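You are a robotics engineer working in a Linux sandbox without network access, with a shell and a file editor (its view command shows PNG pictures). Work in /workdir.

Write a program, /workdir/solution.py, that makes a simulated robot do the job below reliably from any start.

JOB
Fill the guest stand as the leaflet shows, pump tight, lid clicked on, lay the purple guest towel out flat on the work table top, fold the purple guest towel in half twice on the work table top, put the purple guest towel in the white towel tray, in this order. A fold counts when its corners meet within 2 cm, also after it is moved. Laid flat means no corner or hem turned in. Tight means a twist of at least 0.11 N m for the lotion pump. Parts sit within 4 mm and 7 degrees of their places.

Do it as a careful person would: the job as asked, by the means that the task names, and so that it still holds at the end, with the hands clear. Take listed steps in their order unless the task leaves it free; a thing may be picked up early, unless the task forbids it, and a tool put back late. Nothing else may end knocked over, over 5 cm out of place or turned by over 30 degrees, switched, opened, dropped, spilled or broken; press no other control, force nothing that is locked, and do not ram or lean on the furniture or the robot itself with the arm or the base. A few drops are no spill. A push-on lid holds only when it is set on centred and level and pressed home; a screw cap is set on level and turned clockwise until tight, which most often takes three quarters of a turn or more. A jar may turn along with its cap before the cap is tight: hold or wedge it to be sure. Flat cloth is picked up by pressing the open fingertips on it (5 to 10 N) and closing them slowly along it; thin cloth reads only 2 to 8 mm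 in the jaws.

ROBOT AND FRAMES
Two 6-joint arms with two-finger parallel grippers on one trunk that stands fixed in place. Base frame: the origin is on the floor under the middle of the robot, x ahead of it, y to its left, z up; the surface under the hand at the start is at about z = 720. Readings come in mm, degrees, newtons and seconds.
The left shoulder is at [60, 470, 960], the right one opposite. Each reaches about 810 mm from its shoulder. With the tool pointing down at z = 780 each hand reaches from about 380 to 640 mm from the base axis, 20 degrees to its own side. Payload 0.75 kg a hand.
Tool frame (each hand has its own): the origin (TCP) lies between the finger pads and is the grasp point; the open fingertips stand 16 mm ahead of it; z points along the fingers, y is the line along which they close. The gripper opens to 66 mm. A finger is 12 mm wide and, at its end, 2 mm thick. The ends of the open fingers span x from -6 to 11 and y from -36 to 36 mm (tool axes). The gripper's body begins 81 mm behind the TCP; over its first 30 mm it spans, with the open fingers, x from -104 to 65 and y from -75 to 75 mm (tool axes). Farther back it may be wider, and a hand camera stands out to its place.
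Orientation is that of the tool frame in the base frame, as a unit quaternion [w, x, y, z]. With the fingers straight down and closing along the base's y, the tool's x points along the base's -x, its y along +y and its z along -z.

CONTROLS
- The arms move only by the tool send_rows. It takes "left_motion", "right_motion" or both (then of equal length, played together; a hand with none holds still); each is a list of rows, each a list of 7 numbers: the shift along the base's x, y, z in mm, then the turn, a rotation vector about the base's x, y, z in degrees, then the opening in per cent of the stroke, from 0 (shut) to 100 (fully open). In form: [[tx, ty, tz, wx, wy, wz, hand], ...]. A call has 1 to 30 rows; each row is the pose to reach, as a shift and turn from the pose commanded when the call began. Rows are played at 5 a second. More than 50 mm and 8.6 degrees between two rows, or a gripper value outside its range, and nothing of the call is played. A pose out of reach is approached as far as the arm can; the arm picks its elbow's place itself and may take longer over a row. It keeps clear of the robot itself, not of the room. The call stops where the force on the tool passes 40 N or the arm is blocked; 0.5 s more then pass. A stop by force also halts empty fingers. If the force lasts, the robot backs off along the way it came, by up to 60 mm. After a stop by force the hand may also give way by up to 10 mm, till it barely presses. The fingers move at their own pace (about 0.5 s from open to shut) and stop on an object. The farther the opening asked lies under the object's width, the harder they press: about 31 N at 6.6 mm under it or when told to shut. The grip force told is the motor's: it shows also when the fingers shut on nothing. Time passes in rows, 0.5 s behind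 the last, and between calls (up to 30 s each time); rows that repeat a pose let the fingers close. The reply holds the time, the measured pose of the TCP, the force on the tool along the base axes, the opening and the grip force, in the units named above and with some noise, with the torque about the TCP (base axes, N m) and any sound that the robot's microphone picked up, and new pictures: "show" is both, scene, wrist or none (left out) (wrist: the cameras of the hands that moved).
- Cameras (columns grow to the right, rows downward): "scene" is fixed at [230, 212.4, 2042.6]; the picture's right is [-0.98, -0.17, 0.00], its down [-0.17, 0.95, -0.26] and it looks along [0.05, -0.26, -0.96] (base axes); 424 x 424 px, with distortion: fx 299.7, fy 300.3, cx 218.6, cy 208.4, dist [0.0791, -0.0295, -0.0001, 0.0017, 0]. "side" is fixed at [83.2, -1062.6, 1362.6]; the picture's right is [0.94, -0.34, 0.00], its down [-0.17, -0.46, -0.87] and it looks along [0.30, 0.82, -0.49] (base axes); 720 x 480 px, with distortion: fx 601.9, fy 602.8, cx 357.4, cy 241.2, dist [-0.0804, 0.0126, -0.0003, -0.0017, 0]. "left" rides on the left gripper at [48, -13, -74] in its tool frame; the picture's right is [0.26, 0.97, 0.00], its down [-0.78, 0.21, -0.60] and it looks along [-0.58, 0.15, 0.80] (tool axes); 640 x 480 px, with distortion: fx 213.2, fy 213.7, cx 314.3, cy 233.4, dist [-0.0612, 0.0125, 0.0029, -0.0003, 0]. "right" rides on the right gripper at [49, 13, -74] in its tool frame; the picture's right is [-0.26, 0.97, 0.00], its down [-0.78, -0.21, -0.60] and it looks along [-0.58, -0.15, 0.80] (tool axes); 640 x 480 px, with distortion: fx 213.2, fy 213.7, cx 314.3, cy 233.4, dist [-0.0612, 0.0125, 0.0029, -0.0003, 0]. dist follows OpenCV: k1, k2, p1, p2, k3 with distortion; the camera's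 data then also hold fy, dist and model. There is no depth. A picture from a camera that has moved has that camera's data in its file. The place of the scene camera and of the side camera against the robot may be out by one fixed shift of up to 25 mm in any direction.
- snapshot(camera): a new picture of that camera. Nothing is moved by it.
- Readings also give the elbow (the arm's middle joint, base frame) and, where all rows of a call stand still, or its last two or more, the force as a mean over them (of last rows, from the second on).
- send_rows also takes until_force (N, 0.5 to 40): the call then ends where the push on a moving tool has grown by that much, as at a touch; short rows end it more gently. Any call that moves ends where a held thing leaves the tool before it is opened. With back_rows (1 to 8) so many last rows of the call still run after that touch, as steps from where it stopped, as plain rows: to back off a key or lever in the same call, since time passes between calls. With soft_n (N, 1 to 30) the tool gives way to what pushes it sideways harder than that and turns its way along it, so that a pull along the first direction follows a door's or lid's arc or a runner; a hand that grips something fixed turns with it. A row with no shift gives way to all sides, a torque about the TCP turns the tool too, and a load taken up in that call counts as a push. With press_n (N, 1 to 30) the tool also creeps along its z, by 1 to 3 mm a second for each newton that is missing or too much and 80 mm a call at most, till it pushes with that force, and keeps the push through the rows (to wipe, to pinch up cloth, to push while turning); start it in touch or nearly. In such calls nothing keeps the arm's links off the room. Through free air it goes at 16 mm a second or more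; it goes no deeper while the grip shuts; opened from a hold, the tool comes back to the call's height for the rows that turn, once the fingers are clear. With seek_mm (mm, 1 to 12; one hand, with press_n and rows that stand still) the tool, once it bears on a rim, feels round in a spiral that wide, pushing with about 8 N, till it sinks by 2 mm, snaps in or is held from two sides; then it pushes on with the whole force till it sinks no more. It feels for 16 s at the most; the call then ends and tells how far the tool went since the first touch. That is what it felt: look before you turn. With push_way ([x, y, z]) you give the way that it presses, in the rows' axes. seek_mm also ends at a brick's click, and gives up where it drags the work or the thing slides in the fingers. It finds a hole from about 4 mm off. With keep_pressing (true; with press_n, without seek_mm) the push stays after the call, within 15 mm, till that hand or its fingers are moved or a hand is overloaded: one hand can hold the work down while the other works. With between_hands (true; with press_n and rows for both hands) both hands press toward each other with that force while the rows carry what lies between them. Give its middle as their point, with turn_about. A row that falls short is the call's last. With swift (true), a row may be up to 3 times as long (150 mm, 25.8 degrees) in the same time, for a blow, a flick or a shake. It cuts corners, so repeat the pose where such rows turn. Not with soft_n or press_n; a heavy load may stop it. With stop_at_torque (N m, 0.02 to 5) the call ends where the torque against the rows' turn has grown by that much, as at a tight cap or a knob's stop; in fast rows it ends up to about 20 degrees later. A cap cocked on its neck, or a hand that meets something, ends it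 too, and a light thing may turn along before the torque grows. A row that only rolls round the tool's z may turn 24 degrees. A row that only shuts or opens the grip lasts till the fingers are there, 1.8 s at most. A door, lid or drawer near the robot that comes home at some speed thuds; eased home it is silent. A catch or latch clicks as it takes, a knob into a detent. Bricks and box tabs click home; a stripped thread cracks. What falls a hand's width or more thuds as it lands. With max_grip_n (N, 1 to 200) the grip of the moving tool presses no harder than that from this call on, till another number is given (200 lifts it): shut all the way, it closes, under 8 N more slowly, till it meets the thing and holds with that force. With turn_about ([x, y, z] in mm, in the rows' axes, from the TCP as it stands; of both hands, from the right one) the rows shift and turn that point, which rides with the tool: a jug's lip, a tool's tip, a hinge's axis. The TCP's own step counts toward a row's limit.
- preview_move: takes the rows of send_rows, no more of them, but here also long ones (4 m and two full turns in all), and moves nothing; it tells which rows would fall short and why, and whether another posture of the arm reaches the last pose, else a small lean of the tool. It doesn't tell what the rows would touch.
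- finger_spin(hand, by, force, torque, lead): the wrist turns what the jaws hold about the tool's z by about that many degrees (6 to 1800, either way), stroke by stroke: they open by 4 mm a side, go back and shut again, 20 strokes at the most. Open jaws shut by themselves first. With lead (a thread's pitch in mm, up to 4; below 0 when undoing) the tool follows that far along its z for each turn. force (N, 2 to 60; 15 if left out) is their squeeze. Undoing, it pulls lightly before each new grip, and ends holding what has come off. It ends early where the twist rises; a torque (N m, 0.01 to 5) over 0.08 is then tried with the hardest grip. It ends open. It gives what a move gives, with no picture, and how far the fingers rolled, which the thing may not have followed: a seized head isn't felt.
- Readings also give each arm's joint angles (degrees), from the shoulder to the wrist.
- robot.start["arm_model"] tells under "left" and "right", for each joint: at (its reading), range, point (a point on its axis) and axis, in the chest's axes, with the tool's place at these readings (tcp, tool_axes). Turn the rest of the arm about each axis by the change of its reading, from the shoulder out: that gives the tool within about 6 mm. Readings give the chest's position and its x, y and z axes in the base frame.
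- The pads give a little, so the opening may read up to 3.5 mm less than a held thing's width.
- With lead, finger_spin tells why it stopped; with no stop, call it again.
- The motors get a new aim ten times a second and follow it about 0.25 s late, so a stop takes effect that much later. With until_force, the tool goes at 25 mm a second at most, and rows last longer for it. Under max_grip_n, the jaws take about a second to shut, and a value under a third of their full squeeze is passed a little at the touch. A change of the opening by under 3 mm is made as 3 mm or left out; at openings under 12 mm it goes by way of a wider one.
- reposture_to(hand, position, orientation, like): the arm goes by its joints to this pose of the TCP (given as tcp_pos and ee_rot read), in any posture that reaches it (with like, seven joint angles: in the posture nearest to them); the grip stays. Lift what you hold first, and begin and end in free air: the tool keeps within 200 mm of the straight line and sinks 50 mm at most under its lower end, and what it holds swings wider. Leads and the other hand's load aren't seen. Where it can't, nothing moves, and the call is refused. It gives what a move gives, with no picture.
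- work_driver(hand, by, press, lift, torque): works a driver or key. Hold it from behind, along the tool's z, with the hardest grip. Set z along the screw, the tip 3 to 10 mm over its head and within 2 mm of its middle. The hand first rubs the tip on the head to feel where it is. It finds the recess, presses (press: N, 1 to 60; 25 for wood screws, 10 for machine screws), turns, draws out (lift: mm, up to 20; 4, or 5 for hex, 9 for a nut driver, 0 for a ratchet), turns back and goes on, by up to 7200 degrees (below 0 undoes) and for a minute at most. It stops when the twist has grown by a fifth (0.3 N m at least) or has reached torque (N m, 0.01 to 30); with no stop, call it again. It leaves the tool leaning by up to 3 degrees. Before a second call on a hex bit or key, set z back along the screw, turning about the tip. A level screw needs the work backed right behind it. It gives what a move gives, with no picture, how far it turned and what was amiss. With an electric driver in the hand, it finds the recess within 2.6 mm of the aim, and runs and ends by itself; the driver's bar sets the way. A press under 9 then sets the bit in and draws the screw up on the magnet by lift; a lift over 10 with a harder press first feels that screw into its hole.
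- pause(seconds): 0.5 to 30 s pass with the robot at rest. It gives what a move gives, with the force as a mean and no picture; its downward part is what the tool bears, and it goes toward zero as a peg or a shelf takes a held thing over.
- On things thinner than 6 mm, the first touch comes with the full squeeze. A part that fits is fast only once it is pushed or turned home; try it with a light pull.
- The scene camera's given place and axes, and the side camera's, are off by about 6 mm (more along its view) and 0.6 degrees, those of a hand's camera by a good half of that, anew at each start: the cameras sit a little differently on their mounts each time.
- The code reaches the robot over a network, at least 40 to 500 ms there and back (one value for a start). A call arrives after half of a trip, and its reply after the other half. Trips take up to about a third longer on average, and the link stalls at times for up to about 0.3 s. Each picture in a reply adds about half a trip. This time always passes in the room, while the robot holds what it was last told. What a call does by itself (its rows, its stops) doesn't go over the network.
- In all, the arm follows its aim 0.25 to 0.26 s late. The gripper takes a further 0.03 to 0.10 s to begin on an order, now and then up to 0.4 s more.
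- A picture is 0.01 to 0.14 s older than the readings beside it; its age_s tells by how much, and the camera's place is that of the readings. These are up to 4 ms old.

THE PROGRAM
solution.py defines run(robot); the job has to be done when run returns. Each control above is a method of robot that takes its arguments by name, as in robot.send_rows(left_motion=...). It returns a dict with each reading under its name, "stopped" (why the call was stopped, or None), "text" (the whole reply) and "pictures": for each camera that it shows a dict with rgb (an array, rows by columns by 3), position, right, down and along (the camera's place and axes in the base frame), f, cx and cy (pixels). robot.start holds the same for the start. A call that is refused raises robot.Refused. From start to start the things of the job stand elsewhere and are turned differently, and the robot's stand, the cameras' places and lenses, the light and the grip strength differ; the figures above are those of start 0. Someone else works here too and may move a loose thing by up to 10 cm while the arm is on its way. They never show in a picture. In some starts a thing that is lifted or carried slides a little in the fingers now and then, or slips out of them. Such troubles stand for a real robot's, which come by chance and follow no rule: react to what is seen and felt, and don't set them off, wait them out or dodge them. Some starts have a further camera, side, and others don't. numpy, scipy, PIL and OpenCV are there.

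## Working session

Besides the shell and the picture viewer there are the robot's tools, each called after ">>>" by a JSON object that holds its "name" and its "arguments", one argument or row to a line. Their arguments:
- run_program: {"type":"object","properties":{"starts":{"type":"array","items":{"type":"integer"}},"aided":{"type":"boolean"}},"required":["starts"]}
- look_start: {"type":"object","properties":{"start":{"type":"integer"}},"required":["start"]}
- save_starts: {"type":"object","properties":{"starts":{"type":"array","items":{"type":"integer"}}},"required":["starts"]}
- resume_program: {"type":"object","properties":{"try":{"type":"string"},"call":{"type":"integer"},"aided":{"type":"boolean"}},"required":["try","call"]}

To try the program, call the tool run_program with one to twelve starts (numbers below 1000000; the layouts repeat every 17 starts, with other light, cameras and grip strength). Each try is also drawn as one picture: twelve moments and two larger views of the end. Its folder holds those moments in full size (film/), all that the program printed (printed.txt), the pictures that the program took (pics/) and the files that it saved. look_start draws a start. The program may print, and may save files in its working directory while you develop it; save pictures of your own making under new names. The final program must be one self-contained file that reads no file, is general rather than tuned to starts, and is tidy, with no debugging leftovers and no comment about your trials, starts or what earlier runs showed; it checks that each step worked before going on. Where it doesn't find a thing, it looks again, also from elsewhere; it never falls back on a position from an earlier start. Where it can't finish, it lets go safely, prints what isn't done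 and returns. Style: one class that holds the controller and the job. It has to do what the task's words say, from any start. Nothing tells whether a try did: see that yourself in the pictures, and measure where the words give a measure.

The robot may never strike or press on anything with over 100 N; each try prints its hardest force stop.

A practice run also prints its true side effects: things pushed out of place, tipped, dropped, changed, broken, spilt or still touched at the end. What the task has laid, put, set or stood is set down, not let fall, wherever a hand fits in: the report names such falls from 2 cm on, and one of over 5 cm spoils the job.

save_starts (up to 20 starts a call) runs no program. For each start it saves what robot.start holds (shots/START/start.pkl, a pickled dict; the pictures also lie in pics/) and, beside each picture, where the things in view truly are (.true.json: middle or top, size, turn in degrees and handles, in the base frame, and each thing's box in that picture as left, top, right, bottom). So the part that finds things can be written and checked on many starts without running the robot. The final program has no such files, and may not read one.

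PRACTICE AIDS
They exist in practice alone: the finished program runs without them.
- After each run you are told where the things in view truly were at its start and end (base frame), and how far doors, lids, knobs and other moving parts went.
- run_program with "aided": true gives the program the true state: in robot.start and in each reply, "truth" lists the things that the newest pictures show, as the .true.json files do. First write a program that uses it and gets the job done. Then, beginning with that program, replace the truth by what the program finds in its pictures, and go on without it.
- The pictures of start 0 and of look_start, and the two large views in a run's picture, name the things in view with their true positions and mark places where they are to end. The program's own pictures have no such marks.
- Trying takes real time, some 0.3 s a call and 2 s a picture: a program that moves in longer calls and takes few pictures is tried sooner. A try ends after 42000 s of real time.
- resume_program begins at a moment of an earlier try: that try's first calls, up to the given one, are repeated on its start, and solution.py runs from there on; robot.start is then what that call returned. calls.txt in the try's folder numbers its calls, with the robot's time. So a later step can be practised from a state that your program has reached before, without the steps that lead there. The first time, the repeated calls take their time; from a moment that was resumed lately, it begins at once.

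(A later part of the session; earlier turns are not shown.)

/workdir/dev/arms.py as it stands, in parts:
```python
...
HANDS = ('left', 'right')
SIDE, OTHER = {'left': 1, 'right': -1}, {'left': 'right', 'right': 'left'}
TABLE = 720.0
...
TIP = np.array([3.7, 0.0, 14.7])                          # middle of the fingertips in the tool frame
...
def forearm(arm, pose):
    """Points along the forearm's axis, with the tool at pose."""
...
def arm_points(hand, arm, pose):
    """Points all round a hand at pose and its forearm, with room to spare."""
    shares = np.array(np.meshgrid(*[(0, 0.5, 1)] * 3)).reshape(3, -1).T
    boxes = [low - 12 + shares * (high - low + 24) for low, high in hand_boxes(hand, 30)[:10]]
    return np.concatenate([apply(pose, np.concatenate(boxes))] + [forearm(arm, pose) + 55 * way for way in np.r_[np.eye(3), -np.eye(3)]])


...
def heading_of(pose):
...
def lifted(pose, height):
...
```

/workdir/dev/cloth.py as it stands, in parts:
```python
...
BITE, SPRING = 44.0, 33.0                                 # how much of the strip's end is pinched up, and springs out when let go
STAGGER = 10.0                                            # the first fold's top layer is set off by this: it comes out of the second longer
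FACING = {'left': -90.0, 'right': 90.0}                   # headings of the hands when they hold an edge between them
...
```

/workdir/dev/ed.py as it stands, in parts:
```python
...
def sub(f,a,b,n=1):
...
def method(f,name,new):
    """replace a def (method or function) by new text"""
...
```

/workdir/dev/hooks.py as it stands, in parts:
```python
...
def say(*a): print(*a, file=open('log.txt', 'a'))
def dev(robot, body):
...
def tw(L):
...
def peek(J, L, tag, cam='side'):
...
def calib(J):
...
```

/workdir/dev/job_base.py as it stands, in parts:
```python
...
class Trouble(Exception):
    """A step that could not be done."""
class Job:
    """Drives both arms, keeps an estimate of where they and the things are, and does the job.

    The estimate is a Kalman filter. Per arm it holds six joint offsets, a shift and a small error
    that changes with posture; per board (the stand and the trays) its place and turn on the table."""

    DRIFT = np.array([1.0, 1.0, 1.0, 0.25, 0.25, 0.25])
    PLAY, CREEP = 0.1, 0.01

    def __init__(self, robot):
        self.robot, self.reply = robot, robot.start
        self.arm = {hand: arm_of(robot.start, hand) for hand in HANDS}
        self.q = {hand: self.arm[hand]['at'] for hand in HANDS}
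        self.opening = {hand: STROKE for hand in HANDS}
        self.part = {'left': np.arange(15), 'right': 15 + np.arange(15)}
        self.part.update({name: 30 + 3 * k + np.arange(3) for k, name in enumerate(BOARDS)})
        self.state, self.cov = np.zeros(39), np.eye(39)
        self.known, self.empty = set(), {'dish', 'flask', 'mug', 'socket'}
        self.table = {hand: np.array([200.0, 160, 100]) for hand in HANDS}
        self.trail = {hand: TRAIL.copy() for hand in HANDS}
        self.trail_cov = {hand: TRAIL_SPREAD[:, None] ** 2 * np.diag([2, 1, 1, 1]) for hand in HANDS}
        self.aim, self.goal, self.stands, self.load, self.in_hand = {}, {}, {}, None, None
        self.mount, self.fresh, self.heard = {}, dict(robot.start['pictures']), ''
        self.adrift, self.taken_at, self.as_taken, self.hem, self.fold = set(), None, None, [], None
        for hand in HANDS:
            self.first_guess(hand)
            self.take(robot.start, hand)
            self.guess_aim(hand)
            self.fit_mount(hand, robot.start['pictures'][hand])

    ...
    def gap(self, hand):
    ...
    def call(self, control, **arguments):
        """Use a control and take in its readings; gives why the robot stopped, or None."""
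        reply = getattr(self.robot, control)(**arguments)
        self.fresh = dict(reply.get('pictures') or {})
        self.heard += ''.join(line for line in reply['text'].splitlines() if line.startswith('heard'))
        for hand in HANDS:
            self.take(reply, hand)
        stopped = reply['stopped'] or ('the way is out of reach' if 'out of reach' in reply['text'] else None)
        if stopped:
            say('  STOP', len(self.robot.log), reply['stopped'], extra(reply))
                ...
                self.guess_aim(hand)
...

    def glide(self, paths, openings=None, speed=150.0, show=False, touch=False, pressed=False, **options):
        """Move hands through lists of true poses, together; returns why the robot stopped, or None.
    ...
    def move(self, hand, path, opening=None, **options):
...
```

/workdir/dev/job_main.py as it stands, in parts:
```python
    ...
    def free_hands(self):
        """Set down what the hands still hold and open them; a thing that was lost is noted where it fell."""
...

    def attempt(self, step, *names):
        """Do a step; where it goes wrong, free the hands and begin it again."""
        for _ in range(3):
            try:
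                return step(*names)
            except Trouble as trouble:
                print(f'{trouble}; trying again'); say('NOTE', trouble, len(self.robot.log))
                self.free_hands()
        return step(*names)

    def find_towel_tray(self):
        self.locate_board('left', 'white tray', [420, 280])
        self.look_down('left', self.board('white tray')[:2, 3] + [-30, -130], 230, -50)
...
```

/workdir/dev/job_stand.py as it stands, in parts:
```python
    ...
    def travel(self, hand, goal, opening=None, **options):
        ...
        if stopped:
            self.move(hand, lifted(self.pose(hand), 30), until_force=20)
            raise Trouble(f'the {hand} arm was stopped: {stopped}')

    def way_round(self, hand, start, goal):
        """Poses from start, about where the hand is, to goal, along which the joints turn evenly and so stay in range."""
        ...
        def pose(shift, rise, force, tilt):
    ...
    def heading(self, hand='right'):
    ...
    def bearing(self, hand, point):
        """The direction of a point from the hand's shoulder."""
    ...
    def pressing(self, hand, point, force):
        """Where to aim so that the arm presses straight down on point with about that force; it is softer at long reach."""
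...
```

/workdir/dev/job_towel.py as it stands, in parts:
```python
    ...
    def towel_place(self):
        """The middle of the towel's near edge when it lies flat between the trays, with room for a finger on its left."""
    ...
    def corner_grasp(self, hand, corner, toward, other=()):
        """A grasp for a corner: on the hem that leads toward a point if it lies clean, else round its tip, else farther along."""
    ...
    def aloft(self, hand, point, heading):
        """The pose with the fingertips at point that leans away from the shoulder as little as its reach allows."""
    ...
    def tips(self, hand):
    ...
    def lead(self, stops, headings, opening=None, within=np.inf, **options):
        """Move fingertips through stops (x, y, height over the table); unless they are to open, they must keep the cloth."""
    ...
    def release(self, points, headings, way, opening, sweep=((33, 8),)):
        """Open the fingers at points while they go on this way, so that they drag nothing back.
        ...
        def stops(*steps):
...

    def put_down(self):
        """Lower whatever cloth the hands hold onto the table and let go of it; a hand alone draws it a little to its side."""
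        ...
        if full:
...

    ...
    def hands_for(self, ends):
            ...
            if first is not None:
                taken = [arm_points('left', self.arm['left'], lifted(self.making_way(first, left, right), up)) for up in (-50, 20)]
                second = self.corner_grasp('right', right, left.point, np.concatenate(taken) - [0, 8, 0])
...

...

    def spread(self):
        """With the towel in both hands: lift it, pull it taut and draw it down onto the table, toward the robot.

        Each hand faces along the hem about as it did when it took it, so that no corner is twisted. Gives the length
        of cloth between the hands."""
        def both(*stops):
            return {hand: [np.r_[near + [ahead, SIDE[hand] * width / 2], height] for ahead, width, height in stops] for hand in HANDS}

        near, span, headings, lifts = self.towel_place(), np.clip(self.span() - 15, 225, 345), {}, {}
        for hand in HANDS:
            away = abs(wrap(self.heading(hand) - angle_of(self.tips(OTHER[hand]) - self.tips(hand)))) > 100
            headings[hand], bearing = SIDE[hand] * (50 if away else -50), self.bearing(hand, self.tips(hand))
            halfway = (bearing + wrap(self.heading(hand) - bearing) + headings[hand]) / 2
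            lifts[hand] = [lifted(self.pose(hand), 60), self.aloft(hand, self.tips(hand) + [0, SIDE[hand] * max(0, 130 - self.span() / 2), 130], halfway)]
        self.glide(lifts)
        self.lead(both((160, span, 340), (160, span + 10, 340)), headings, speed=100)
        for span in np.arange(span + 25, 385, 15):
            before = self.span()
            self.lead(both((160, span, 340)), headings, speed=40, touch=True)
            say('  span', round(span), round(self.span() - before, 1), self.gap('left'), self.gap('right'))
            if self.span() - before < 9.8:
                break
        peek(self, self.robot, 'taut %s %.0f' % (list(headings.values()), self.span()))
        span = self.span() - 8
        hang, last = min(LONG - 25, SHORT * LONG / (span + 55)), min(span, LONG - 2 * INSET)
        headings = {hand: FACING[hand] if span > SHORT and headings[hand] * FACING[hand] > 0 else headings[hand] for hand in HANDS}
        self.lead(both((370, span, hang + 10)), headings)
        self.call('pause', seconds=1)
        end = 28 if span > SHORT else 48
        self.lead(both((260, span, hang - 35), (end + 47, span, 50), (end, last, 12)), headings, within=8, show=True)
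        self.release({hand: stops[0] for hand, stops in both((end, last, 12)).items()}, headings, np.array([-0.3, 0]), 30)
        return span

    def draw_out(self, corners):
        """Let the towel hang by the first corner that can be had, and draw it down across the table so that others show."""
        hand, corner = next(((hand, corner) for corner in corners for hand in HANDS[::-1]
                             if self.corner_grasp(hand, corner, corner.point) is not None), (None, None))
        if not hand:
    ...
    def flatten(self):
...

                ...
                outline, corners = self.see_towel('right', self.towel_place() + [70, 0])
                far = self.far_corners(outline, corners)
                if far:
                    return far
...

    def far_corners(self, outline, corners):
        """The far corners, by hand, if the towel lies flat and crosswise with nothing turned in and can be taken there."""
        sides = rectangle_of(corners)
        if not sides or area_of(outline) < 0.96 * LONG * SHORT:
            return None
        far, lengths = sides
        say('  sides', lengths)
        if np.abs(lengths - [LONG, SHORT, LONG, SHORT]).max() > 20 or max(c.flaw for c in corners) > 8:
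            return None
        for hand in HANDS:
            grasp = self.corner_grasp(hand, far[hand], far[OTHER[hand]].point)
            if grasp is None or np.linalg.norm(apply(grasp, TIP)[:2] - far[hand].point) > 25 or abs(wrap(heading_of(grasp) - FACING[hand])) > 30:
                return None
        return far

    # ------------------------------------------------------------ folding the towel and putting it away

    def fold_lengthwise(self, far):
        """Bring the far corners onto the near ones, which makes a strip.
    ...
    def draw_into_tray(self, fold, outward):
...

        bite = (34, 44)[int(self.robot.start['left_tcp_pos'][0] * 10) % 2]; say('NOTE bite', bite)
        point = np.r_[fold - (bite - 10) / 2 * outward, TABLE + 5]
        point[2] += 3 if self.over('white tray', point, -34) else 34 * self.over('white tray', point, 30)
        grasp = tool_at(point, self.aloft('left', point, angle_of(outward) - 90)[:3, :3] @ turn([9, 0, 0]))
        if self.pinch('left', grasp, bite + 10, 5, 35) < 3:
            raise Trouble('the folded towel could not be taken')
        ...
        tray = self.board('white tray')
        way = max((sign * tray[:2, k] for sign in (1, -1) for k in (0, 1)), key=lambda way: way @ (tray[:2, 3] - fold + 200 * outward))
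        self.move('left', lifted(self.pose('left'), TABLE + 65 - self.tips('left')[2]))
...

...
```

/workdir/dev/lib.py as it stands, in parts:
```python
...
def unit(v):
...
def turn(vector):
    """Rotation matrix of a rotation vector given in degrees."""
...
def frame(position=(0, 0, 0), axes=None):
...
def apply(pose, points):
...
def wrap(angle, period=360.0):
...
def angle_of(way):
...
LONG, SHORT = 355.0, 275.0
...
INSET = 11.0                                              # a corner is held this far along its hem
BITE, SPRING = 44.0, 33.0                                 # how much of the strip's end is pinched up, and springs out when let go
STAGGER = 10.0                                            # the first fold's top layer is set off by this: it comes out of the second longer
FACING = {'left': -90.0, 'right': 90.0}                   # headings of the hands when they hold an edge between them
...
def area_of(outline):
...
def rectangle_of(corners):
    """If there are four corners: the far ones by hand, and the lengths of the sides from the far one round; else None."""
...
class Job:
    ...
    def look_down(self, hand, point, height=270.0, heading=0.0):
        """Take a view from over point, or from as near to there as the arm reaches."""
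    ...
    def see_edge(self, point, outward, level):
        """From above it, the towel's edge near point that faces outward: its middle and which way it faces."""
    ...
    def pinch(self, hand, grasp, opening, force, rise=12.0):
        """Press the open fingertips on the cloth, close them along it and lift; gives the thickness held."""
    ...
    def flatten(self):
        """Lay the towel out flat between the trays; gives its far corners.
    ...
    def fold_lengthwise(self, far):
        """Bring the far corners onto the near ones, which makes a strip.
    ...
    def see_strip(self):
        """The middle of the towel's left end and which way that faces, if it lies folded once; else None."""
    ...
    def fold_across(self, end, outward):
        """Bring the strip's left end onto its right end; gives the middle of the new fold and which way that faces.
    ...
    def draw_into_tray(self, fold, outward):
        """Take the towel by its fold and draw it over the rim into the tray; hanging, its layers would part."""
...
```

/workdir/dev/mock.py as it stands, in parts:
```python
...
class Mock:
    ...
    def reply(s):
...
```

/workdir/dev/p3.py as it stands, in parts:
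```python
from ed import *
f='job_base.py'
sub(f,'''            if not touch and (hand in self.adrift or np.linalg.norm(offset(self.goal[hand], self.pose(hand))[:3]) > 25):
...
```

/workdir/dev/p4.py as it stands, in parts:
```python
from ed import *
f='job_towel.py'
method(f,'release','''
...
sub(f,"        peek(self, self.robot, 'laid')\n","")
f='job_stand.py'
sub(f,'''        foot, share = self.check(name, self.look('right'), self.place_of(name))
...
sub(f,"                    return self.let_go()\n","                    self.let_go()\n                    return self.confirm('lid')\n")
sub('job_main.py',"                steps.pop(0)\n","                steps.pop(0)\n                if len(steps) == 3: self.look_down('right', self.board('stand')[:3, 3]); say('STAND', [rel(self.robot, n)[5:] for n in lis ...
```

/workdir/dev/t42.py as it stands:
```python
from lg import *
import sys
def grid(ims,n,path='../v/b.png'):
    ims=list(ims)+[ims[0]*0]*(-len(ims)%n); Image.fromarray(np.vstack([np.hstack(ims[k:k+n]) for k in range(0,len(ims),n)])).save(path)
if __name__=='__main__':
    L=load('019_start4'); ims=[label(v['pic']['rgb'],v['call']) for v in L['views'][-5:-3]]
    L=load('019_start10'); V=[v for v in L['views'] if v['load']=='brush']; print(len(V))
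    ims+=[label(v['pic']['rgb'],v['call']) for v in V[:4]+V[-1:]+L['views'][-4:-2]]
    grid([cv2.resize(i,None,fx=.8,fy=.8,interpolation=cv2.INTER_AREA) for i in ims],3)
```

```bash
cd /workdir/dev; python t86.py 054 | cut -c1-220; grep -n -A32 "sides" ../runs/054_start36/log.txt | tail -34 | cut -c1-230
```

```text
34 deep  16  15 | R,L   3, -1   3,-13 | BCD   0, -2   0,-10  -1, -4 10.0 | tray   1,  1   1,-10   0, -5 11.0 | d   1,  3   1,  0   0, -1 yaw 5.0 2 34
35 deep   8  -3 | R,L  -5, -8 -15,-19 | BCD  -5, -7 -13,  1  -3, -5 13.0 | tray  -3, -8 -12, -1  -4, -6 12.0 | d   2, -1   1, -2  -1, -1 yaw 1.0 5 44
36 deep   6   7 | R,L  -2,  3  13,-18 | BCD  -4,  2   3, -5 -13,  6 19.0 | tray   1,  0  -6,-15   3,  8 25.0 | d   5, -2  -9,-10  16,  2 yaw 33.0 3 44
37 deep  14  16 | R,L  -1,  6   5,-19 | BCD  -3,  5   9, -4   1,  5 14.0 | tray  -1,  7  10, -4  -9, 19 29.0 | d   2,  2   1,  0 -10, 14 yaw -9.0 7 34
38 deep  16  13 | R,L  -2, -7   0, -9 | BCD  -3, -6   3,-19   2, -8 19.0 | tray  -2, -5   5,-20   4,-11 20.0 | d   0,  1   2, -1   2, -4 yaw 5.0 1 34
39 deep  13  13 | R,L   8,  2   1,-21 | BCD   4,  0   9,  0  10, -2 10.0 | tray   3, -1   8,  2   2,  1 9.0 | d  -1, -1  -1,  2  -8,  3 yaw -33.0 6 34
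41 deep  -6  14 | R,L   3, -2   2,-11 | BCD  -5, -3   5, -5  -2,  2 10.0 | tray  -1, -5  10,-11   3, -1 15.0 | d   4, -2   6, -5   5, -3 yaw -24.0 9 34
42 deep  15  16 | R,L   6,-13  -4,-15 | BCD   3,-11   1,-18   4,-13 18.0 | tray  -1, -4  -5, -8  -6,  7 15.0 | d  -4,  7  -6, 10 -10, 20 yaw 17.0 9 34
43 deep  15  -0 | R,L   1, -8   0,-15 | BCD  -1, -8  -8, -3  -3,  0 8.0 | tray   0, -4  -5,  0  -2,  6 11.0 | d   1,  4   3,  3   1,  7 yaw 12.0 10 44
45 deep  10  -5 | R,L  10, -5  -2,-18 | BCD   9, -7   1,-15   3,-13 15.0 | tray   8, -6   2,-15   2,-10 15.0 | d  -1,  1   1,  0  -2,  3 yaw -3.0 1 34
mean   2, -3   1,-16   0, -4   1, -8   0, -3   0, -2   1, -8  -1,  1   1,  1   0,  0  -1,  4
sd     4,  6   7,  4   4,  5   6,  7   6,  6   3,  4   7,  7   4,  9   2,  3   4,  5   7,  7
--
267:  sides [362.4 271.9 348.6 275.6]
268-  pressed left -84 16 [ 1.5 -2.3  2. ] [-4.1, 4.6, 12.0]
269-  closed 2.9
270-  pressed right 85 0 [1.5 0.6 0.8] [-0.6, -0.6, 13.5]
271-  closed 3.8
272-    led 397 [-1.3 -1.4 -2.3] [0.7 0.5 2.2]
273-    led 398 [ 0.2 -1.1  6.5] [1.2 1.  0.7]
274-top [[268.0, 38.0], [289.0, -315.0]] 399 (399) [[434, 44, 814], [452, -297, 799], [298, -320, 723], [269, 37, 723]] 0.67 814.0 gap 2.9 3.8
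275-NOTE deep [5.5 7.2]
276-    led 400 [-2.2 -0.9 -3.6] [1.3 1.2 1.6]
277-top [[272.0, 33.0], [285.0, -317.0]] 401 (401) [[344, 30, 790], [370, -314, 785], [288, -320, 723], [273, 35, 724]] 0.53 799.0 gap 2.9 3.8
278-    led 402 [ 2.4 -2.4  0. ] [1.5 1.3 0.6]
279-down 403 (403) [[302, 22, 745], [316, -326, 737], [277, -321, 723], [271, 29, 724]] 0.5 751.0 gap 2.9 4.0
280-    led 404 [ 0.2  0.7 -2. ] [-2.2 -1.8 -0.1]
281-    led 405 [-1.7  1.7 -0.8] [-0.9 -1.4 -1.4]
282-outline 0.48 [([404, -337], 81, 4), ([417, 26], 85, 4), ([289, 29], 95, 1), ([271, -326], 92, 4)]
283-seen 409 (409) [[287, 11, 736], [275, -321, 742], [277, -324, 723], [274, 29, 723]] 0.51 742.0 gap 65.9 63.7
284-  strip [362.2 138.4] 0.94
285-  pressed left -3 0 [ 2.  -1.5  0.6] [1.4, -2.6, 11.1]
286-  closed 6.8
287-NOTE aside [ 0. -0.] 6.8
288-    led 416 [1.3 2.1 2.8]
289-NOTE h 124
290-    led 417 [ 2.8 -0.3  4.6]
291-NOTE slid -4
292-    led 419 [ 2.3 -0.2 -0.1]
293-NOTE slid 1
294-    led 421 [ 0.2 -1.3 -2.3]
295-NOTE short 3
296-down 422 (422) [[268, -108, 762], [263, -122, 742], [262, -125, 723], [269, -62, 747]] 0.26 784.0 gap 6.8 63.7
297-    led 423 [-0.5  0.5  1.6]
298-    led 424 [-0.8  0.4  3.4]
299-  folded 181.6083919981668
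```

```bash
cd /workdir/dev; cat > t87.py <<'E'
import sys,glob,re,numpy as np
np.set_printoptions(suppress=True,linewidth=200,precision=0)
rows=[]
for n in sys.argv[1:]:
  for d in sorted(glob.glob(f'../runs/{n}_*')):
    L=open(d+'/log.txt').read().splitlines()
    def C(l): return np.array(eval(re.findall(r'\) (\[\[.*?\]\])',l)[0]),float)
    for i,l in enumerate(L):
        if l.startswith('NOTE deep'):
            try:
                dn=next(x for x in L[i:i+12] if x.startswith('down')); se=next(x for x in L[i:i+16] if x.startswith('seen'))
            except StopIteration: continue
            t=C([x for x in L[:i] if x.startswith('top')][-1]); top=np.argsort(-t[:,2])[:2]; bot=np.argsort(-t[:,2])[2:]
            top=top[np.argsort(-t[top,1])]; bot=bot[np.argsort(-t[bot,1])]
            out=[]
            for c in (C(dn),C(se)):
                left=c[bot[0],:2]-c[bot[1],:2]; ln=np.linalg.norm(left); left/=ln; ax=np.array([[left[1],-left[0]],left])
                out+=[*(ax@(c[top[0],:2]-c[bot[0],:2])),c[top[0],2]-723,*(ax@(c[top[1],:2]-c[bot[1],:2])),c[top[1],2]-723,ln]
            deep=[float(v) for v in re.findall(r'-?[\d.]+',l)]
            rows.append(deep+out); print(d[-11:],'deep %3.0f %3.0f | down L %3.0f %3.0f %3.0f R %3.0f %3.0f %3.0f len %3.0f | after L %3.0f %3.0f %3.0f R %3.0f %3.0f %3.0f len %3.0f'%tuple(rows[-1]))
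print(np.mean(rows,0)); print(np.std(rows,0))
E
python t87.py 053 054
```

```text
053_start19 deep   1  15 | down L  44 -34  27 R  36   2   9 len 348 | after L  -3  -2   5 R   2   4  16 len 344
053_start21 deep  12   9 | down L  30 -12  12 R  27 -12  10 len 340 | after L  -2 -13  17 R   4 -11  14 len 345
053_start23 deep  -2   4 | down L  22 -31  33 R  15  -7  12 len 348 | after L   6 -12   8 R   4   0  13 len 353
053_start25 deep  11  15 | down L  29 -43  26 R  26  -4  37 len 352 | after L  -0 -23   8 R  -6  -2  10 len 358
053_start27 deep  17  10 | down L  35 -20  29 R  42  -0   7 len 355 | after L   6 -15  10 R  13   3  16 len 352
053_start28 deep  12  11 | down L  31 -21  17 R  30   1  11 len 355 | after L  -6 -25  17 R   9  -1  22 len 356
053_start30 deep  23  12 | down L  45 -21  12 R  33   8   9 len 350 | after L  22 -16  21 R  15  10  21 len 351
053_start31 deep   1   9 | down L  37 -28  10 R  19  -0  19 len 351 | after L  -2 -15  13 R  -8   4  12 len 359
053_start32 deep  11  16 | down L  33 -10  11 R  35  -8  14 len 352 | after L   1 -15  23 R   1  -5  13 len 353
054_start34 deep  16  15 | down L  35 -18  11 R  36  -2  14 len 350 | after L   3 -13  18 R   3  -1  15 len 351
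054_start35 deep   8  -3 | down L  29 -15  24 R  43  -5  13 len 357 | after L -15 -19  12 R  -5  -8  10 len 353
054_start36 deep   6   7 | down L  31  -8  22 R  39  -6  14 len 350 | after L  13 -18  13 R  -2   3  19 len 353
054_start37 deep  14  16 | down L  31 -40  32 R  32   5  16 len 354 | after L   5 -19   8 R  -1   6  19 len 354
054_start38 deep  16  13 | down L  35  -6  17 R  34  -9  12 len 351 | after L   0  -9   9 R  -2  -7  13 len 351
054_start39 deep  13  13 | down L  32 -24  17 R  37   0  12 len 354 | after L   1 -21  18 R   8   2  21 len 352
054_start41 deep  -6  14 | down L  22 -20  16 R  36  -6  13 len 347 | after L   2 -11  10 R   3  -2  23 len 350
054_start42 deep  15  16 | down L  31 -14  12 R  36 -13  12 len 348 | after L  -4 -15  14 R   6 -13  17 len 349
054_start43 deep  15  -0 | down L  33 -12   9 R  44  -8  15 len 354 | after L   0 -15  20 R   1  -8  16 len 353
054_start45 deep  10  -5 | down L  27 -16  23 R  26   2  17 len 355 | after L  -2 -18  17 R  10  -5   6 len 355
[ 10.  10.  32. -21.  19.  33.  -3.  14. 351.   1. -16.  14.   3.  -2.  16. 352.]
[ 7.  6.  6. 10.  8.  7.  6.  6.  4.  7.  5.  5.  6.  6.  4.  4.]
```

```bash
cd /workdir/dev; cat t77.py; for s in 36 37 38; do grep -E "^(seen|FOLDED|TRAY|down)" ../runs/054_start$s/log.txt | tail -5 | cut -c1-150; ls ../runs/054_start$s/pics | tail -22 | tr '\n' ' '; done
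```

```text
# wrist pictures: run:calls ... (crop around the fingers)
from t42 import *
import os
ims=[]; sc=float(os.environ.get('S',.7)); cams=os.environ.get('CAM','left,right').split(','); a,b,c,d=eval(os.environ.get('CR','20,400,90,550'))
for x in sys.argv[1:]:
    run,cs=x.split(':'); L=load(run)
    for k in map(int,cs.split(',')):
        for cam,p in L['log'][k-1]['reply']['pictures'].items():
            if cam in cams: ims.append(label(cv2.resize(p['rgb'][a:b,c:d],None,fx=sc,fy=sc,interpolation=cv2.INTER_AREA),f'{run[9:]}:{k} {cam}'))
    del L
print(len(ims)); grid(ims,int(os.environ.get('W',4)))
seen 409 (409) [[287, 11, 736], [275, -321, 742], [277, -324, 723], [274, 29, 723]] 0.51 742.0 gap 65.9 63.7
down 422 (422) [[268, -108, 762], [263, -122, 742], [262, -125, 723], [269, -62, 747]] 0.26 784.0 gap 6.8 63.7
FOLDED SPREAD 19.0 428 (428) [[266, -130, 737], [259, -123, 731], [263, -125, 723], [250, -119, 741]] 0.27 759.0 gap 65.9 63.7
TRAY SPREAD 25.0 440 (440) [[322, 251, 742], [320, 268, 738], [319, 267, 728], [317, 275, 745]] 0.27 757.0 gap 45.5 63.7
seen 442 (442) [[322, 251, 742], [320, 268, 738], [319, 267, 728], [317, 275, 745]] 0.27 757.0 gap 65.5 63.7
482_left.json 482_left.png 483_left.json 483_left.png 484_side.json 484_side.png 486_left.json 486_left.png 488_left.json 488_left.png 492_left.json 492_left.png 493_left.json 493_left.png 496_left.json 496_left.png 497_side.json 497_side.png 498_left.json 498_left.png 499_side.json 499_side.png seen 468 (468) [[288, 178, 723], [316, -175, 728], [315, -169, 742], [295, 159, 731]] 0.52 743.0 gap 66.0 63.8
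down 481 (481) [[325, -62, 746], [311, -143, 728], [307, -137, 738], [319, -116, 770]] 0.26 782.0 gap 6.7 63.8
FOLDED SPREAD 14.0 487 (487) [[312, -143, 749], [311, -148, 726], [308, -143, 732], [320, -151, 736]] 0.27 755.0 gap 65.8 63.8
TRAY SPREAD 29.0 499 (499) [[352, 287, 752], [358, 267, 729], [358, 274, 735], [367, 262, 740]] 0.27 759.0 gap 46.3 63.8
seen 501 (501) [[352, 287, 752], [358, 267, 729], [358, 274, 735], [367, 262, 740]] 0.27 759.0 gap 65.8 63.8
542_left.json 542_left.png 544_left.json 544_left.png 545_left.json 545_left.png 546_side.json 546_side.png 549_left.json 549_left.png 551_left.json 551_left.png 554_left.json 554_left.png 557_left.json 557_left.png 558_side.json 558_side.png 559_left.json 559_left.png 560_side.json 560_side.png seen 377 (377) [[291, 86, 732], [271, -263, 736], [273, -256, 725], [291, 95, 723]] 0.51 736.0 gap 66.1 64.1
down 390 (390) [[288, -116, 766], [282, -128, 732], [285, -122, 723], [298, -71, 753]] 0.25 779.0 gap 6.7 64.1
FOLDED SPREAD 19.0 396 (396) [[289, -145, 734], [284, -132, 728], [287, -126, 723], [289, -134, 746]] 0.27 754.0 gap 66.1 64.1
TRAY SPREAD 20.0 408 (408) [[294, 164, 739], [285, 178, 733], [287, 183, 728], [292, 172, 750]] 0.27 757.0 gap 46.1 64.1
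seen 411 (411) [[294, 164, 739], [285, 178, 733], [287, 183, 728], [292, 172, 750]] 0.27 757.0 gap 66.1 64.1
452_left.json 452_left.png 453_left.json 453_left.png 454_side.json 454_side.png 457_left.json 457_left.png 459_left.json 459_left.png 462_left.json 462_left.png 465_left.json 465_left.png 466_side.json 466_side.png 467_left.json 467_left.png 468_left.json 468_left.png 469_side.json 469_side.png 
```

```bash
cd /workdir/dev; S=1 W=3 CR=40,400,70,570 python t77.py 054_start36:405,426 054_start35:$(grep -E "^down" ../runs/054_start35/log.txt | head -1 | awk '{print $2+2}') 054_start37:498
```

```text
6
```

View /workdir/v/b.png

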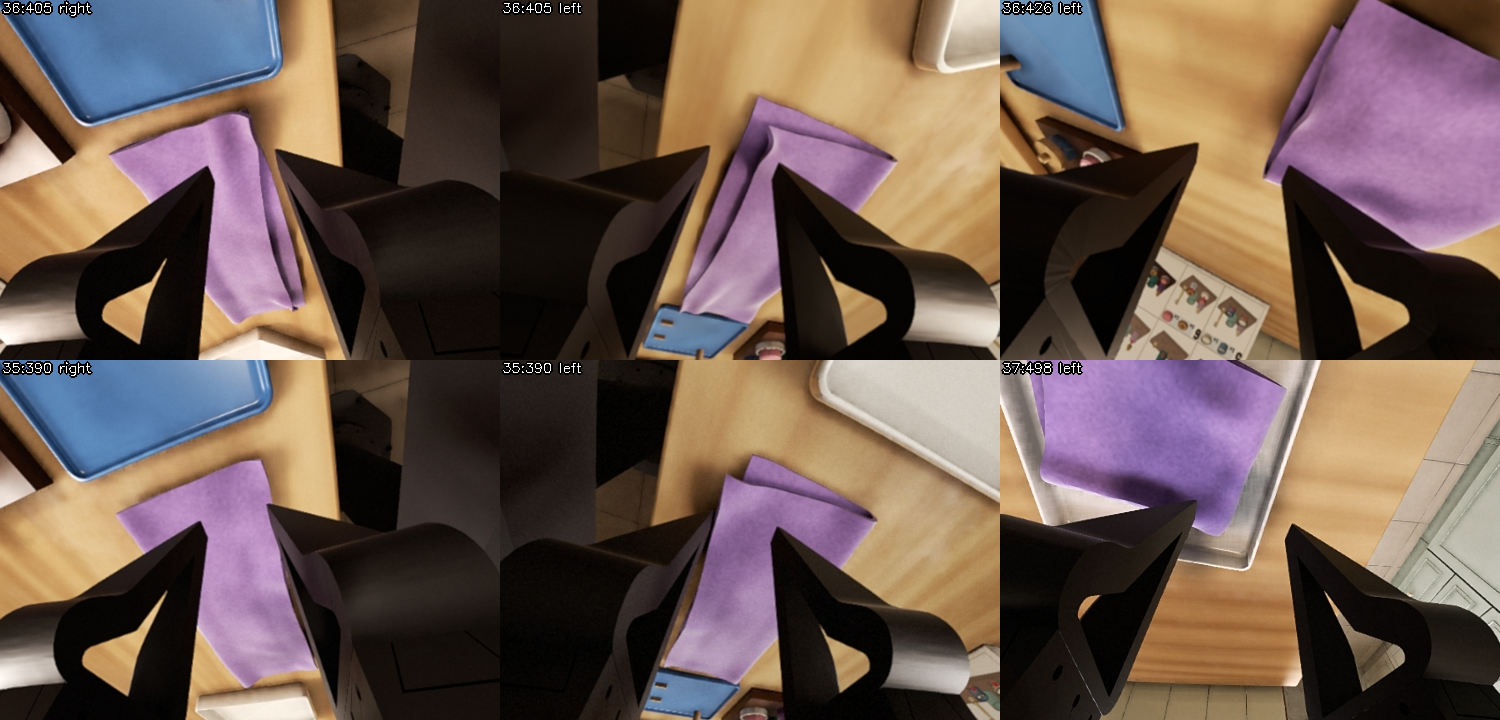

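```bash
cd /workdir/dev
cat e6.py; cat > /tmp/p1.py <<'E'
from ed import *
sub('job_base.py',"""        stopped = reply['stopped'] or ('the way is out of reach' if 'out of reach' in reply['text'] else None)
""","""        stopped = reply['stopped'] or next((why for why in (self.CROWDED, 'out of reach') if why in reply['text']), None)
""")
sub('job_base.py',"""    PLAY, CREEP = 0.1, 0.01
""","""    PLAY, CREEP = 0.1, 0.01
    CROWDED = 'the arm would meet the other arm'
""")
sub('job_stand.py',"""            self.move(hand, lifted(self.pose(hand), 30), until_force=20)
""","""            away = -70 * turn([0, 0, self.bearing(hand, self.tips(hand))])[:, 0] if stopped == self.CROWDED else [0, 0, 30]
            self.move(hand, frame(away) @ self.pose(hand), until_force=20)
""")
sub('arms.py',"forearm(arm, pose) + 55 * way","forearm(arm, pose) + 70 * way")
sub('job_towel.py',"for up in (-50, 20)]","for up in (-85, -30, 20)]")
method('job_main.py','attempt','''
    def attempt(self, step, *names):
        """Do a step; where it goes wrong, free the hands and begin it again."""
        for count in range(6):
            try:
                if count:
                    self.free_hands()
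                return step(*names)
            except Trouble as trouble:
                print(trouble); say('NOTE', trouble, len(self.robot.log))
        raise Trouble('a step went wrong six times')
''')
method('job_towel.py','spread','''
    def spread(self):
        """With the towel in both hands: lift it, pull it taut and draw it down onto the table, toward the robot.

        Each hand faces along the hem about as it did when it took it, so that no corner is twisted. Held by a short
        hem it is laid aslant, so that both hands can get at a long one. Gives the length of cloth between the hands."""
        def both(*stops):
            return {hand: [turn([0, 0, slant]) @ [ahead, SIDE[hand] * width / 2, height] + np.r_[near, 0] for ahead, width, height in stops]
                    for hand in HANDS}

        near, slant, span, headings, lifts = self.towel_place(), 0, np.clip(self.span() - 15, 225, 345), {}, {}
        for hand in HANDS:
            away = abs(wrap(self.heading(hand) - angle_of(self.tips(OTHER[hand]) - self.tips(hand)))) > 100
            headings[hand], bearing = SIDE[hand] * (50 if away else -50), self.bearing(hand, self.tips(hand))
            halfway = (bearing + wrap(self.heading(hand) - bearing) + headings[hand]) / 2
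            lifts[hand] = [lifted(self.pose(hand), 60), self.aloft(hand, self.tips(hand) + [0, SIDE[hand] * max(0, 130 - self.span() / 2), 130], halfway)]
        self.glide(lifts)
        self.lead(both((160, span, 340), (160, span + 10, 340)), headings, speed=100)
        for span in np.arange(span + 25, 385, 15):
            before = self.span()
            self.lead(both((160, span, 340)), headings, speed=40, touch=True)
            say('  span', round(span), round(self.span() - before, 1), self.gap('left'), self.gap('right'))
            if self.span() - before < 9.8:
                break
        peek(self, self.robot, 'taut %s %.0f' % (list(headings.values()), self.span()))
        span = self.span() - 8
        hang, last = min(LONG - 25, SHORT * LONG / (span + 55)), min(span, LONG - 2 * INSET)
        if span > SHORT:
            headings = {hand: FACING[hand] if headings[hand] * FACING[hand] > 0 else headings[hand] for hand in HANDS}
        else:
            near, slant, headings = near + [40, -65], 20, {hand: headings[hand] + 20 for hand in HANDS}
        self.lead(both((370 - slant, span, hang + 10)), headings)
        self.call('pause', seconds=1)
        self.lead(both((260 - slant, span, hang - 35), (75, span, 50), (28, last, 12)), headings, within=8, show=True)
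        self.release({hand: stops[0] for hand, stops in both((28, last, 12)).items()}, headings, -0.3 * turn([0, 0, slant])[:2, 0], 30)
        return span
''')
sub('job_towel.py',"""                far = self.far_corners(outline, corners)
""","""                far = self.far_corners(outline, corners)
""")
method('job_towel.py','far_corners','''
    def far_corners(self, outline, corners):
        """The far corners, by hand, if the towel lies flat and crosswise with nothing turned in and can be taken there.

        The camera's scale may be out, so a little less is asked each time that laying it anew has shown much the same."""
        sides = rectangle_of(corners)
        if not sides or np.abs(sides[1] - [LONG, SHORT, LONG, SHORT]).max() > 20 + min(4, self.near_misses):
            return None
        far, doubts, self.near_misses = sides[0], 1 / (1 + 0.6 * self.near_misses), self.near_misses + 1
        say('  sides', sides[1])
        if area_of(outline) < (0.93 + 0.03 * doubts) * LONG * SHORT or max(c.flaw for c in corners) > 10.5 - 2.5 * doubts:
            return None
        for hand in HANDS:
            grasp = self.corner_grasp(hand, far[hand], far[OTHER[hand]].point)
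            if grasp is None or np.linalg.norm(apply(grasp, TIP)[:2] - far[hand].point) > 25 or abs(wrap(heading_of(grasp) - FACING[hand])) > 30:
                return None
        return far
''')
sub('job_base.py',"""        self.adrift, self.taken_at, self.as_taken, self.hem, self.fold = set(), None, None, [], None
""","""        self.adrift, self.taken_at, self.as_taken = set(), None, None
        self.hem, self.fold, self.near_misses = [], None, 0
""")
sub('job_towel.py',"""        bite = (34, 44)[int(self.robot.start['left_tcp_pos'][0] * 10) % 2]; say('NOTE bite', bite)
        point = np.r_[fold - (bite - 10) / 2 * outward, TABLE + 5]""","""        point = np.r_[fold - (BITE - 10) / 2 * outward, TABLE + 5]""")
sub('job_towel.py',"grasp, bite + 10, 5, 35)","grasp, BITE + 10, 5, 35)")
sub('job_towel.py',"key=lambda way: way @ (tray[:2, 3] - fold + 200 * outward))","key=lambda way: way @ (tray[:2, 3] - fold + 900 * outward))")
sub('job_towel.py',"""    def put_down(self):""",'''    def stroke_cloth(self, hand, point, shift, heading):
        """Set the fingertips lightly on the top layer at point and slide it along by shift."""
        start = self.aloft(hand, point, heading)
        self.move(hand, self.way_round(hand, self.pose(hand), lifted(start, 45)) + [lifted(start, 20)], 14, speed=80)
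        aim = frame(self.pressing(hand, start[:3, 3], 1.5), start[:3, :3])
        self.move(hand, aim, speed=20, touch=True)
        goal = self.tips(hand)[:2] + shift
        say('  touched', self.tips(hand) - point, self.reply[hand + '_force'])
        for _ in range(3):
            rest = goal - self.tips(hand)[:2]
            if rest @ unit(shift) > 1.5:
                aim = frame(np.r_[rest + 1.5 * unit(rest), 0]) @ aim
                self.move(hand, aim, speed=20, pressed=True)
        say('  stroked', shift, self.tips(hand)[:2] - goal, self.tips(hand)[2] - point[2], self.reply[hand + '_force'])
        self.move(hand, lifted(self.pose(hand), 50), speed=40)

    def put_down(self):''')
E
PYTHONPATH=. python /tmp/p1.py; cat dry2.py; cat mock.py | head -40
```

```text
def body(J, L):
    if not SAVED: calib(J)
    else: J.adrift = set(); pass
    J.attempt(J.fold_towel); J.stow_towel()
def run(robot): dev(robot, body)
from dry import *
lib.peek=lambda *a:None; lib.show_corners=lambda *a:None; lib.say=lambda *a:print(*a) if 'NOTE' in str(a[0]) else None
def rect(x0,y0,a,b):
    c=np.array([(x0,y0),(x0+a,y0),(x0+a,y0+b),(x0,y0+b)]); o=np.concatenate([np.linspace(p,q,int(np.linalg.norm(q-p)/2),endpoint=False) for p,q in zip(c,np.roll(c,-1,0))]); return o,np.zeros(len(o),bool)
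for st in map(int,sys.argv[1:]):
    J=dry(st,stop='mug'); m=J.robot; T=shot(st)[1]; t=T['white towel tray']; J.state[J.part['white tray']]=[*t['centre'][:2],wrap(t['yaw']+90,90)]; J.known.add('white tray'); m.skip=[]; m.width=3
    p=J.towel_place(); O=[rect(p[0],p[1]-LONG/2,SHORT,LONG)]; lib.towel_outline=lambda *a:O[0]
    t0=time.process_time()
    far=J.flatten(); cs=corners_of(*O[0]); pair=J.best_pair([(0,e) for e in combinations(cs,2)]); print(st,p,J.take_pair(pair),J.spread())
    J.fold_lengthwise(far); O[0]=rect(p[0],p[1]-LONG/2,144,LONG); s=J.see_strip(); m.width=7
    J.see_end=lambda e,w,*a:(e,w); J.see_edge=lambda p,o,l:(p,o)
    f=J.fold_across(*s); J.draw_into_tray(*f)
    O[0]=rect(p[0]+40,p[1]-90,200,190); cs=corners_of(*O[0]); pair=J.best_pair([(0,e) for e in combinations(cs,2)]); print({h:c.point for h,c in pair.items()},J.take_pair(pair)); J.put_down()
    J.take_corner('left',pair['left'],pair['right'].point); J.put_down(); J.draw_out(cs); print('ok',m.t,time.process_time()-t0)
"""kinematic stand-in for smoke tests: python3 mock.py [start]"""
import sys,os,pickle,json,glob,numpy as np
sys.path.insert(0,'/workdir'); import solution as S
from scipy.spatial.transform import Rotation
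class Mock:
    class Refused(Exception): pass
    def __init__(s,k):
        s.start=pickle.load(open(f'/workdir/shots/{k}/start.pkl','rb')); s.r=dict(s.start); T={}
        for f in glob.glob(f'/workdir/shots/{k}/**/*.true.json',recursive=True):
            j=json.load(open(f))
            for t in (j if isinstance(j,list) else j['things']): T[t['name']]=t
        s.start['truth']=list(T.values()); s.arm={h:S.arm_of(s.start,h) for h in S.HANDS}; s.q={h:s.arm[h]['at'] for h in S.HANDS}; s.n=0
    def reply(s):
        s.n+=1; r=dict(s.r); r['stopped']=None; r['text']=''; r['pictures']=s.start['pictures']; r['truth']=s.start['truth']
        for h in S.HANDS:
            T=S.arm_pose(s.arm[h],s.q[h])[0]; x,y,z,w=Rotation.from_matrix(T[:3,:3]).as_quat(); r[h+'_tcp_pos']=list(T[:3,3]); r[h+'_ee_rot']=[w,x,y,z]; r[h+'_joint angles']=list(np.insert(s.q[h],2,0)); r[h+'_mean force']=[0,0,0]
        return r
    def send_rows(s,**k):
        for h in S.HANDS:
            m=k.get(h+'_motion')
            if m is None: continue
            assert 1<=len(m)<=30 and all(0<=a[6]<=100 for a in m); json.dumps(m); T0=S.arm_pose(s.arm[h],s.q[h])[0]; last=T0
            for a in m:
                T=S.nudged(T0,np.array(a[:6])); d=S.offset(T,last); assert np.linalg.norm(d[:3])<=50 and np.linalg.norm(d[3:])<=(24 if 'stop_at_torque' in k else 8.6),d; last=T
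                s.q[h],room=S.arm_joints(s.arm[h],T,s.q[h])
            if room<0: print('mock: out of reach',h,T[:3,3].round(),round(room,1))
            s.r[h+'_opening']=m[-1][6]*.66
        return s.reply()
    def snapshot(s,camera): return {'pictures':{camera:s.start['pictures'][camera]}}
    def __getattr__(s,n): return lambda **k:s.reply()
os.makedirs('/tmp/mock',exist_ok=True); os.chdir('/tmp/mock'); open('log.txt','w')
m=Mock(int(sys.argv[1]) if len(sys.argv)>1 else 0); S.run(m); print('calls',m.n); t=open('log.txt').read(); print(t[t.index('Traceback'):] if 'Traceback' in t else '')
```

```bash
cd /workdir/dev; sed -i 's/^STAGGER = 10.0 /STAGGER = 8.0  /' cloth.py; cat > e23.py <<'E'
class Cap(Exception): pass
def body(J, L):
    call, cap = J.call, [900]
    def capped(*a, **k):
        if J.reply['time'] > cap[0]: raise Cap()
        return call(*a, **k)
    J.call = capped
    global mark
    old = mark
    def mark(J, L):
        kept = {k: J.__dict__.pop(k) for k in ('call',)}; n = old(J, L); J.__dict__.update(kept); return n
    def views(hand, tag, p, u, ks):
        for k, h in ks:
            v = J.look_down(hand, p[:2] + k * u, h, angle_of(u if k <= 0 else -u)); say('VIEW', tag, hand, k, len(L.log), tw(L)[0][order].round().astype(int).tolist())
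    def now(tag):
        peek(J, L, tag); c = tw(L)[0][order]; say('DATA', tag, c.round().astype(int).tolist()); return c
    def big(e): return e * max(1, 8 / max(0.1, np.linalg.norm(e))) if np.linalg.norm(e) > 0.5 else np.array([8.0, 0])
    order = []
    def first():
        far = J.flatten(); c = tw(L)[0]; k = np.argsort(c[:, 0]); near, top = k[:2][np.argsort(c[k[:2], 1])], k[2:][np.argsort(c[k[2:], 1])]
        order[:] = [near[0], top[0], top[1], near[1]]
        J.fold_lengthwise(far)
    try:
        calib(J); J.attempt(first); cap[0] = J.reply['time'] + 500
        c = now('fold1')
        for hand, top, bot, want in (('left', 2, 3, [0, -9]), ('right', 1, 0, [0, -3])):
            u = unit([1, -SIDE[hand]])
            views(hand, 'f1', c[bot], u, [(0, 170), (-90, 160)])
            e = c[bot, :2] + want - c[top, :2]
            if np.linalg.norm(e) > 4:
                J.stroke_cloth(hand, np.r_[c[top, :2] + 28 * u, TABLE + 11], e, -45 * SIDE[hand])
                c = now('stroked1' + hand); views(hand, 'f1s', c[bot], u, [(0, 170), (-90, 160)])
        J.fold = J.fold_across(*J.see_strip())
        for stage in ('table', 'tray'):
            if stage == 'tray':
                J.draw_into_tray(*J.fold)
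            out = J.fold[1] if stage == 'table' else turn([0, 0, J.heading('left')])[:2, 1]
            u = unit(out + [out[1], -out[0]]); c = now(stage); say('AXIS', stage, angle_of(out))
            views('left', stage, c.mean(0), u, [(90, 180), (0, 180), (-100, 170)])
            e = big((c[:2].mean(0) - c[2:].mean(0) if stage == 'table' else c[:3].mean(0) - c[3])[:2])
            J.stroke_cloth('left', np.r_[c[3, :2] + 35 * u, TABLE + 23 + 4 * (stage == 'tray')], e, angle_of(u) - 45)
            c = now('stroked' + stage); views('left', stage + 's', c.mean(0), u, [(0, 180), (-100, 170)])
            if stage == 'table':
                J.fold = J.see_edge(*J.fold, TABLE + 14)
        cap[0] = J.reply['time'] + 330
        gap = J.pinch('left', J.aloft('left', np.r_[c[3, :2] + 20 * u, TABLE + 18], angle_of(u)), 32, 3, 25); now('pinched')
        J.move('left', lifted(J.pose('left'), 250)); now('lifted')
        near = J.towel_place()
        stops = [np.r_[near + [ahead, across], height] for ahead, across, height in ((100, 200, 430), (190, -130, 430), (90, 150, 12))]
        J.lead({'left': stops[:2]}, FACING, speed=100); J.call('pause', seconds=1.5); now('hung')
        J.lead({'left': stops[2:]}, FACING); J.release({'left': stops[2]}, FACING, np.zeros(2), 36)
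        J.hem = []; J.flatten(); say('NOTE flat again')
    except Cap: say('NOTE capped'); print('CAPPED')
def run(robot): dev(robot, body)
E
python build.py e23.py; python dry2.py 0 4 2>&1 | tail -12; cat dry.py | head -50
```

```text
NOTE short 0
{'left': array([494.,  30.]), 'right': array([ 294., -160.])} 32.55764119219941
ok 286.79999999999995 4.275763929
4 [254. -88.] 32.55764119219941 362.0083130564204
NOTE deep [-6. -7.]
NOTE aside [0. 0.] 7
NOTE h 122
NOTE slid 0
NOTE slid 0
NOTE short 0
{'left': array([494.,  12.]), 'right': array([ 294., -178.])} 32.55764119219941
ok 286.5999999999999 4.226649308999999
"""kinematic dry run of the stand steps: python dry.py starts..."""
from lg import *
import lib,sys,time,os; VERB=os.environ.get('V','').split()
lib.say=lambda *a:None; lib.rel=lambda *a:''; lib.extra=lambda r:''; lib.TRAIL[:]=0; lib.TRAIL_SPREAD[:]=0
lib.fit_round=lambda thing,view,pose,spread,*a,**k:(pose,np.eye(6),1.0); lib.tint_share=lambda *a:1
np.set_printoptions(suppress=True,precision=0,linewidth=200)
class Mock:
    class Refused(Exception): pass
    def __init__(s,start):
        s.start=start; s.r=dict(start); s.arm={h:arm_of(start,h) for h in HANDS}; s.q={h:s.arm[h]['at'] for h in HANDS}; s.log=[]; s.trace=[]; s.width=0; s.turned=0; s.t=0
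    def reply(s,stopped=None,text=''):
        r=dict(s.r); r['stopped']=stopped; r['text']=text; r['pictures']={}; s.log.append(1); r['time']=s.t
        for h in HANDS:
            T=arm_pose(s.arm[h],s.q[h])[0]; x,y,z,w=Rotation.from_matrix(T[:3,:3]).as_quat(); r[h+'_tcp_pos']=list(T[:3,3]); r[h+'_ee_rot']=[w,x,y,z]; r[h+'_joint angles']=list(np.insert(s.q[h],2,0))
        return r
    def pause(s,**k): return s.reply()
    def send_rows(s,**k):
        J=s.J
        for h in HANDS:
            m=k.get(h+'_motion')
            if m is None: continue
            assert 1<=len(m)<=30 and all(0<=a[6]<=100 for a in m); T0=arm_pose(s.arm[h],s.q[h])[0]; last=T0
            for a in m:
                T=nudged(T0,np.array(a[:6])); d=offset(T,last); assert np.linalg.norm(d[:3])<=50 and np.linalg.norm(d[3:])<=8.6,d; last=T
                s.q[h],room=arm_joints(s.arm[h],T,s.q[h])
                if h=='right': s.trace.append([*s.q[h],room,J.room(h,T,max(a[6]*.66,s.width if J.load else 0),J.obstacles(s.skip)),np.degrees(np.arccos(-T[2,2].clip(-1,1))),*T[:3,3],heading_of(T)])
            s.r[h+'_opening']=max(m[-1][6]*.66,s.width)
        s.t+=len(k.get('left_motion') or k['right_motion'])/5+.8
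        return s.reply(*(('sank','heard: snap') if 'seek_mm' in k else ()))
def dry(st,shift={},stop=None):
    J0,T=shot(st); m=Mock(J0.robot.start); J=m.J=J0; J.robot=m
    for b in ('stand','blue tray'):
        t=T[NAMES[b]]; J.state[J.part[b]]=np.add([*t['centre'][:2],t['yaw']+90],shift.get(b,0)); J.known.add(b)
    for n in ('mug','flask','pump','pot','dish','lid','soap'):
        t=T[NAMES[n]]; J.note(n,np.array([*t['centre'][:2],t['foot_top_z'][0]])+shift.get(n,0))
    J.note('socket', apply(J.board('stand'), SOCKET * [1, 1, 0])); J.note('holder', J.where('pump') - [0, 0, PUMP_FOOT])
    t=T[NAMES['brush']]; lying=frame([*t['centre'][:2],740],turn([0,0,t['yaw']-90])@turn([0,90,0]))@frame([0,0,-77])
    J.look=lambda h:SimpleNamespace(covered=None); J.find_brush=lambda:(J.look_down('right',J.board('blue tray')[:3,3],220) and lying,np.eye(6))
    def search(n,v,p,s): J.note(n,p); return True
    J.search=search; lib.nozzle_votes=lambda *a:1.0*(np.abs(BEARINGS-176)<3); B=iter([-60,-90,-90]); lib.fit_brush_head=lambda *a:(np.zeros(2),next(B),1)
    lower=J.lower
    def low(foot,heading,*a): return lower(foot,heading,*a)
    J.bear_down=lambda *a,**k:None
    def screw():
        mid=J.bearing('right',J.where('flask')); h=J.take_head(mid+158)[0]; J.twist(h,h-mid+158); J.let_go()
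    out=[]; pick,pb=J.pick,J.brush_grasp
    def pk(n,*a): m.width=THINGS[n].grip[0]-1.5; m.skip=m.skip+[n]; return pick(n,*a)
    def bg(*a): m.width=10.5; return pb(*a)
    J.pick,J.brush_grasp=pk,bg
    for nm,w,skip,f,*a in (('mug',49.5,['mug'],J.seat,'mug'),('flask',40.5,['flask'],J.seat,'flask'),('pump',25,['pump','holder','flask'],J.set_pump),('screw',15.5,['pump','flask'],screw),('park',11.5,['lid'],J.park,'lid'),('brush',10.5,['brush'],J.stand_brush),('brist',5,['brush'],J.face_bristles),('pot',44.5,['pot'],J.seat,'pot'),('dish',56.5,['dish'],J.seat,'dish'),('lid',11.5,['lid','pot'],J.close_pot),('soap',41.5,['soap','dish'],J.lay_soap)):
```

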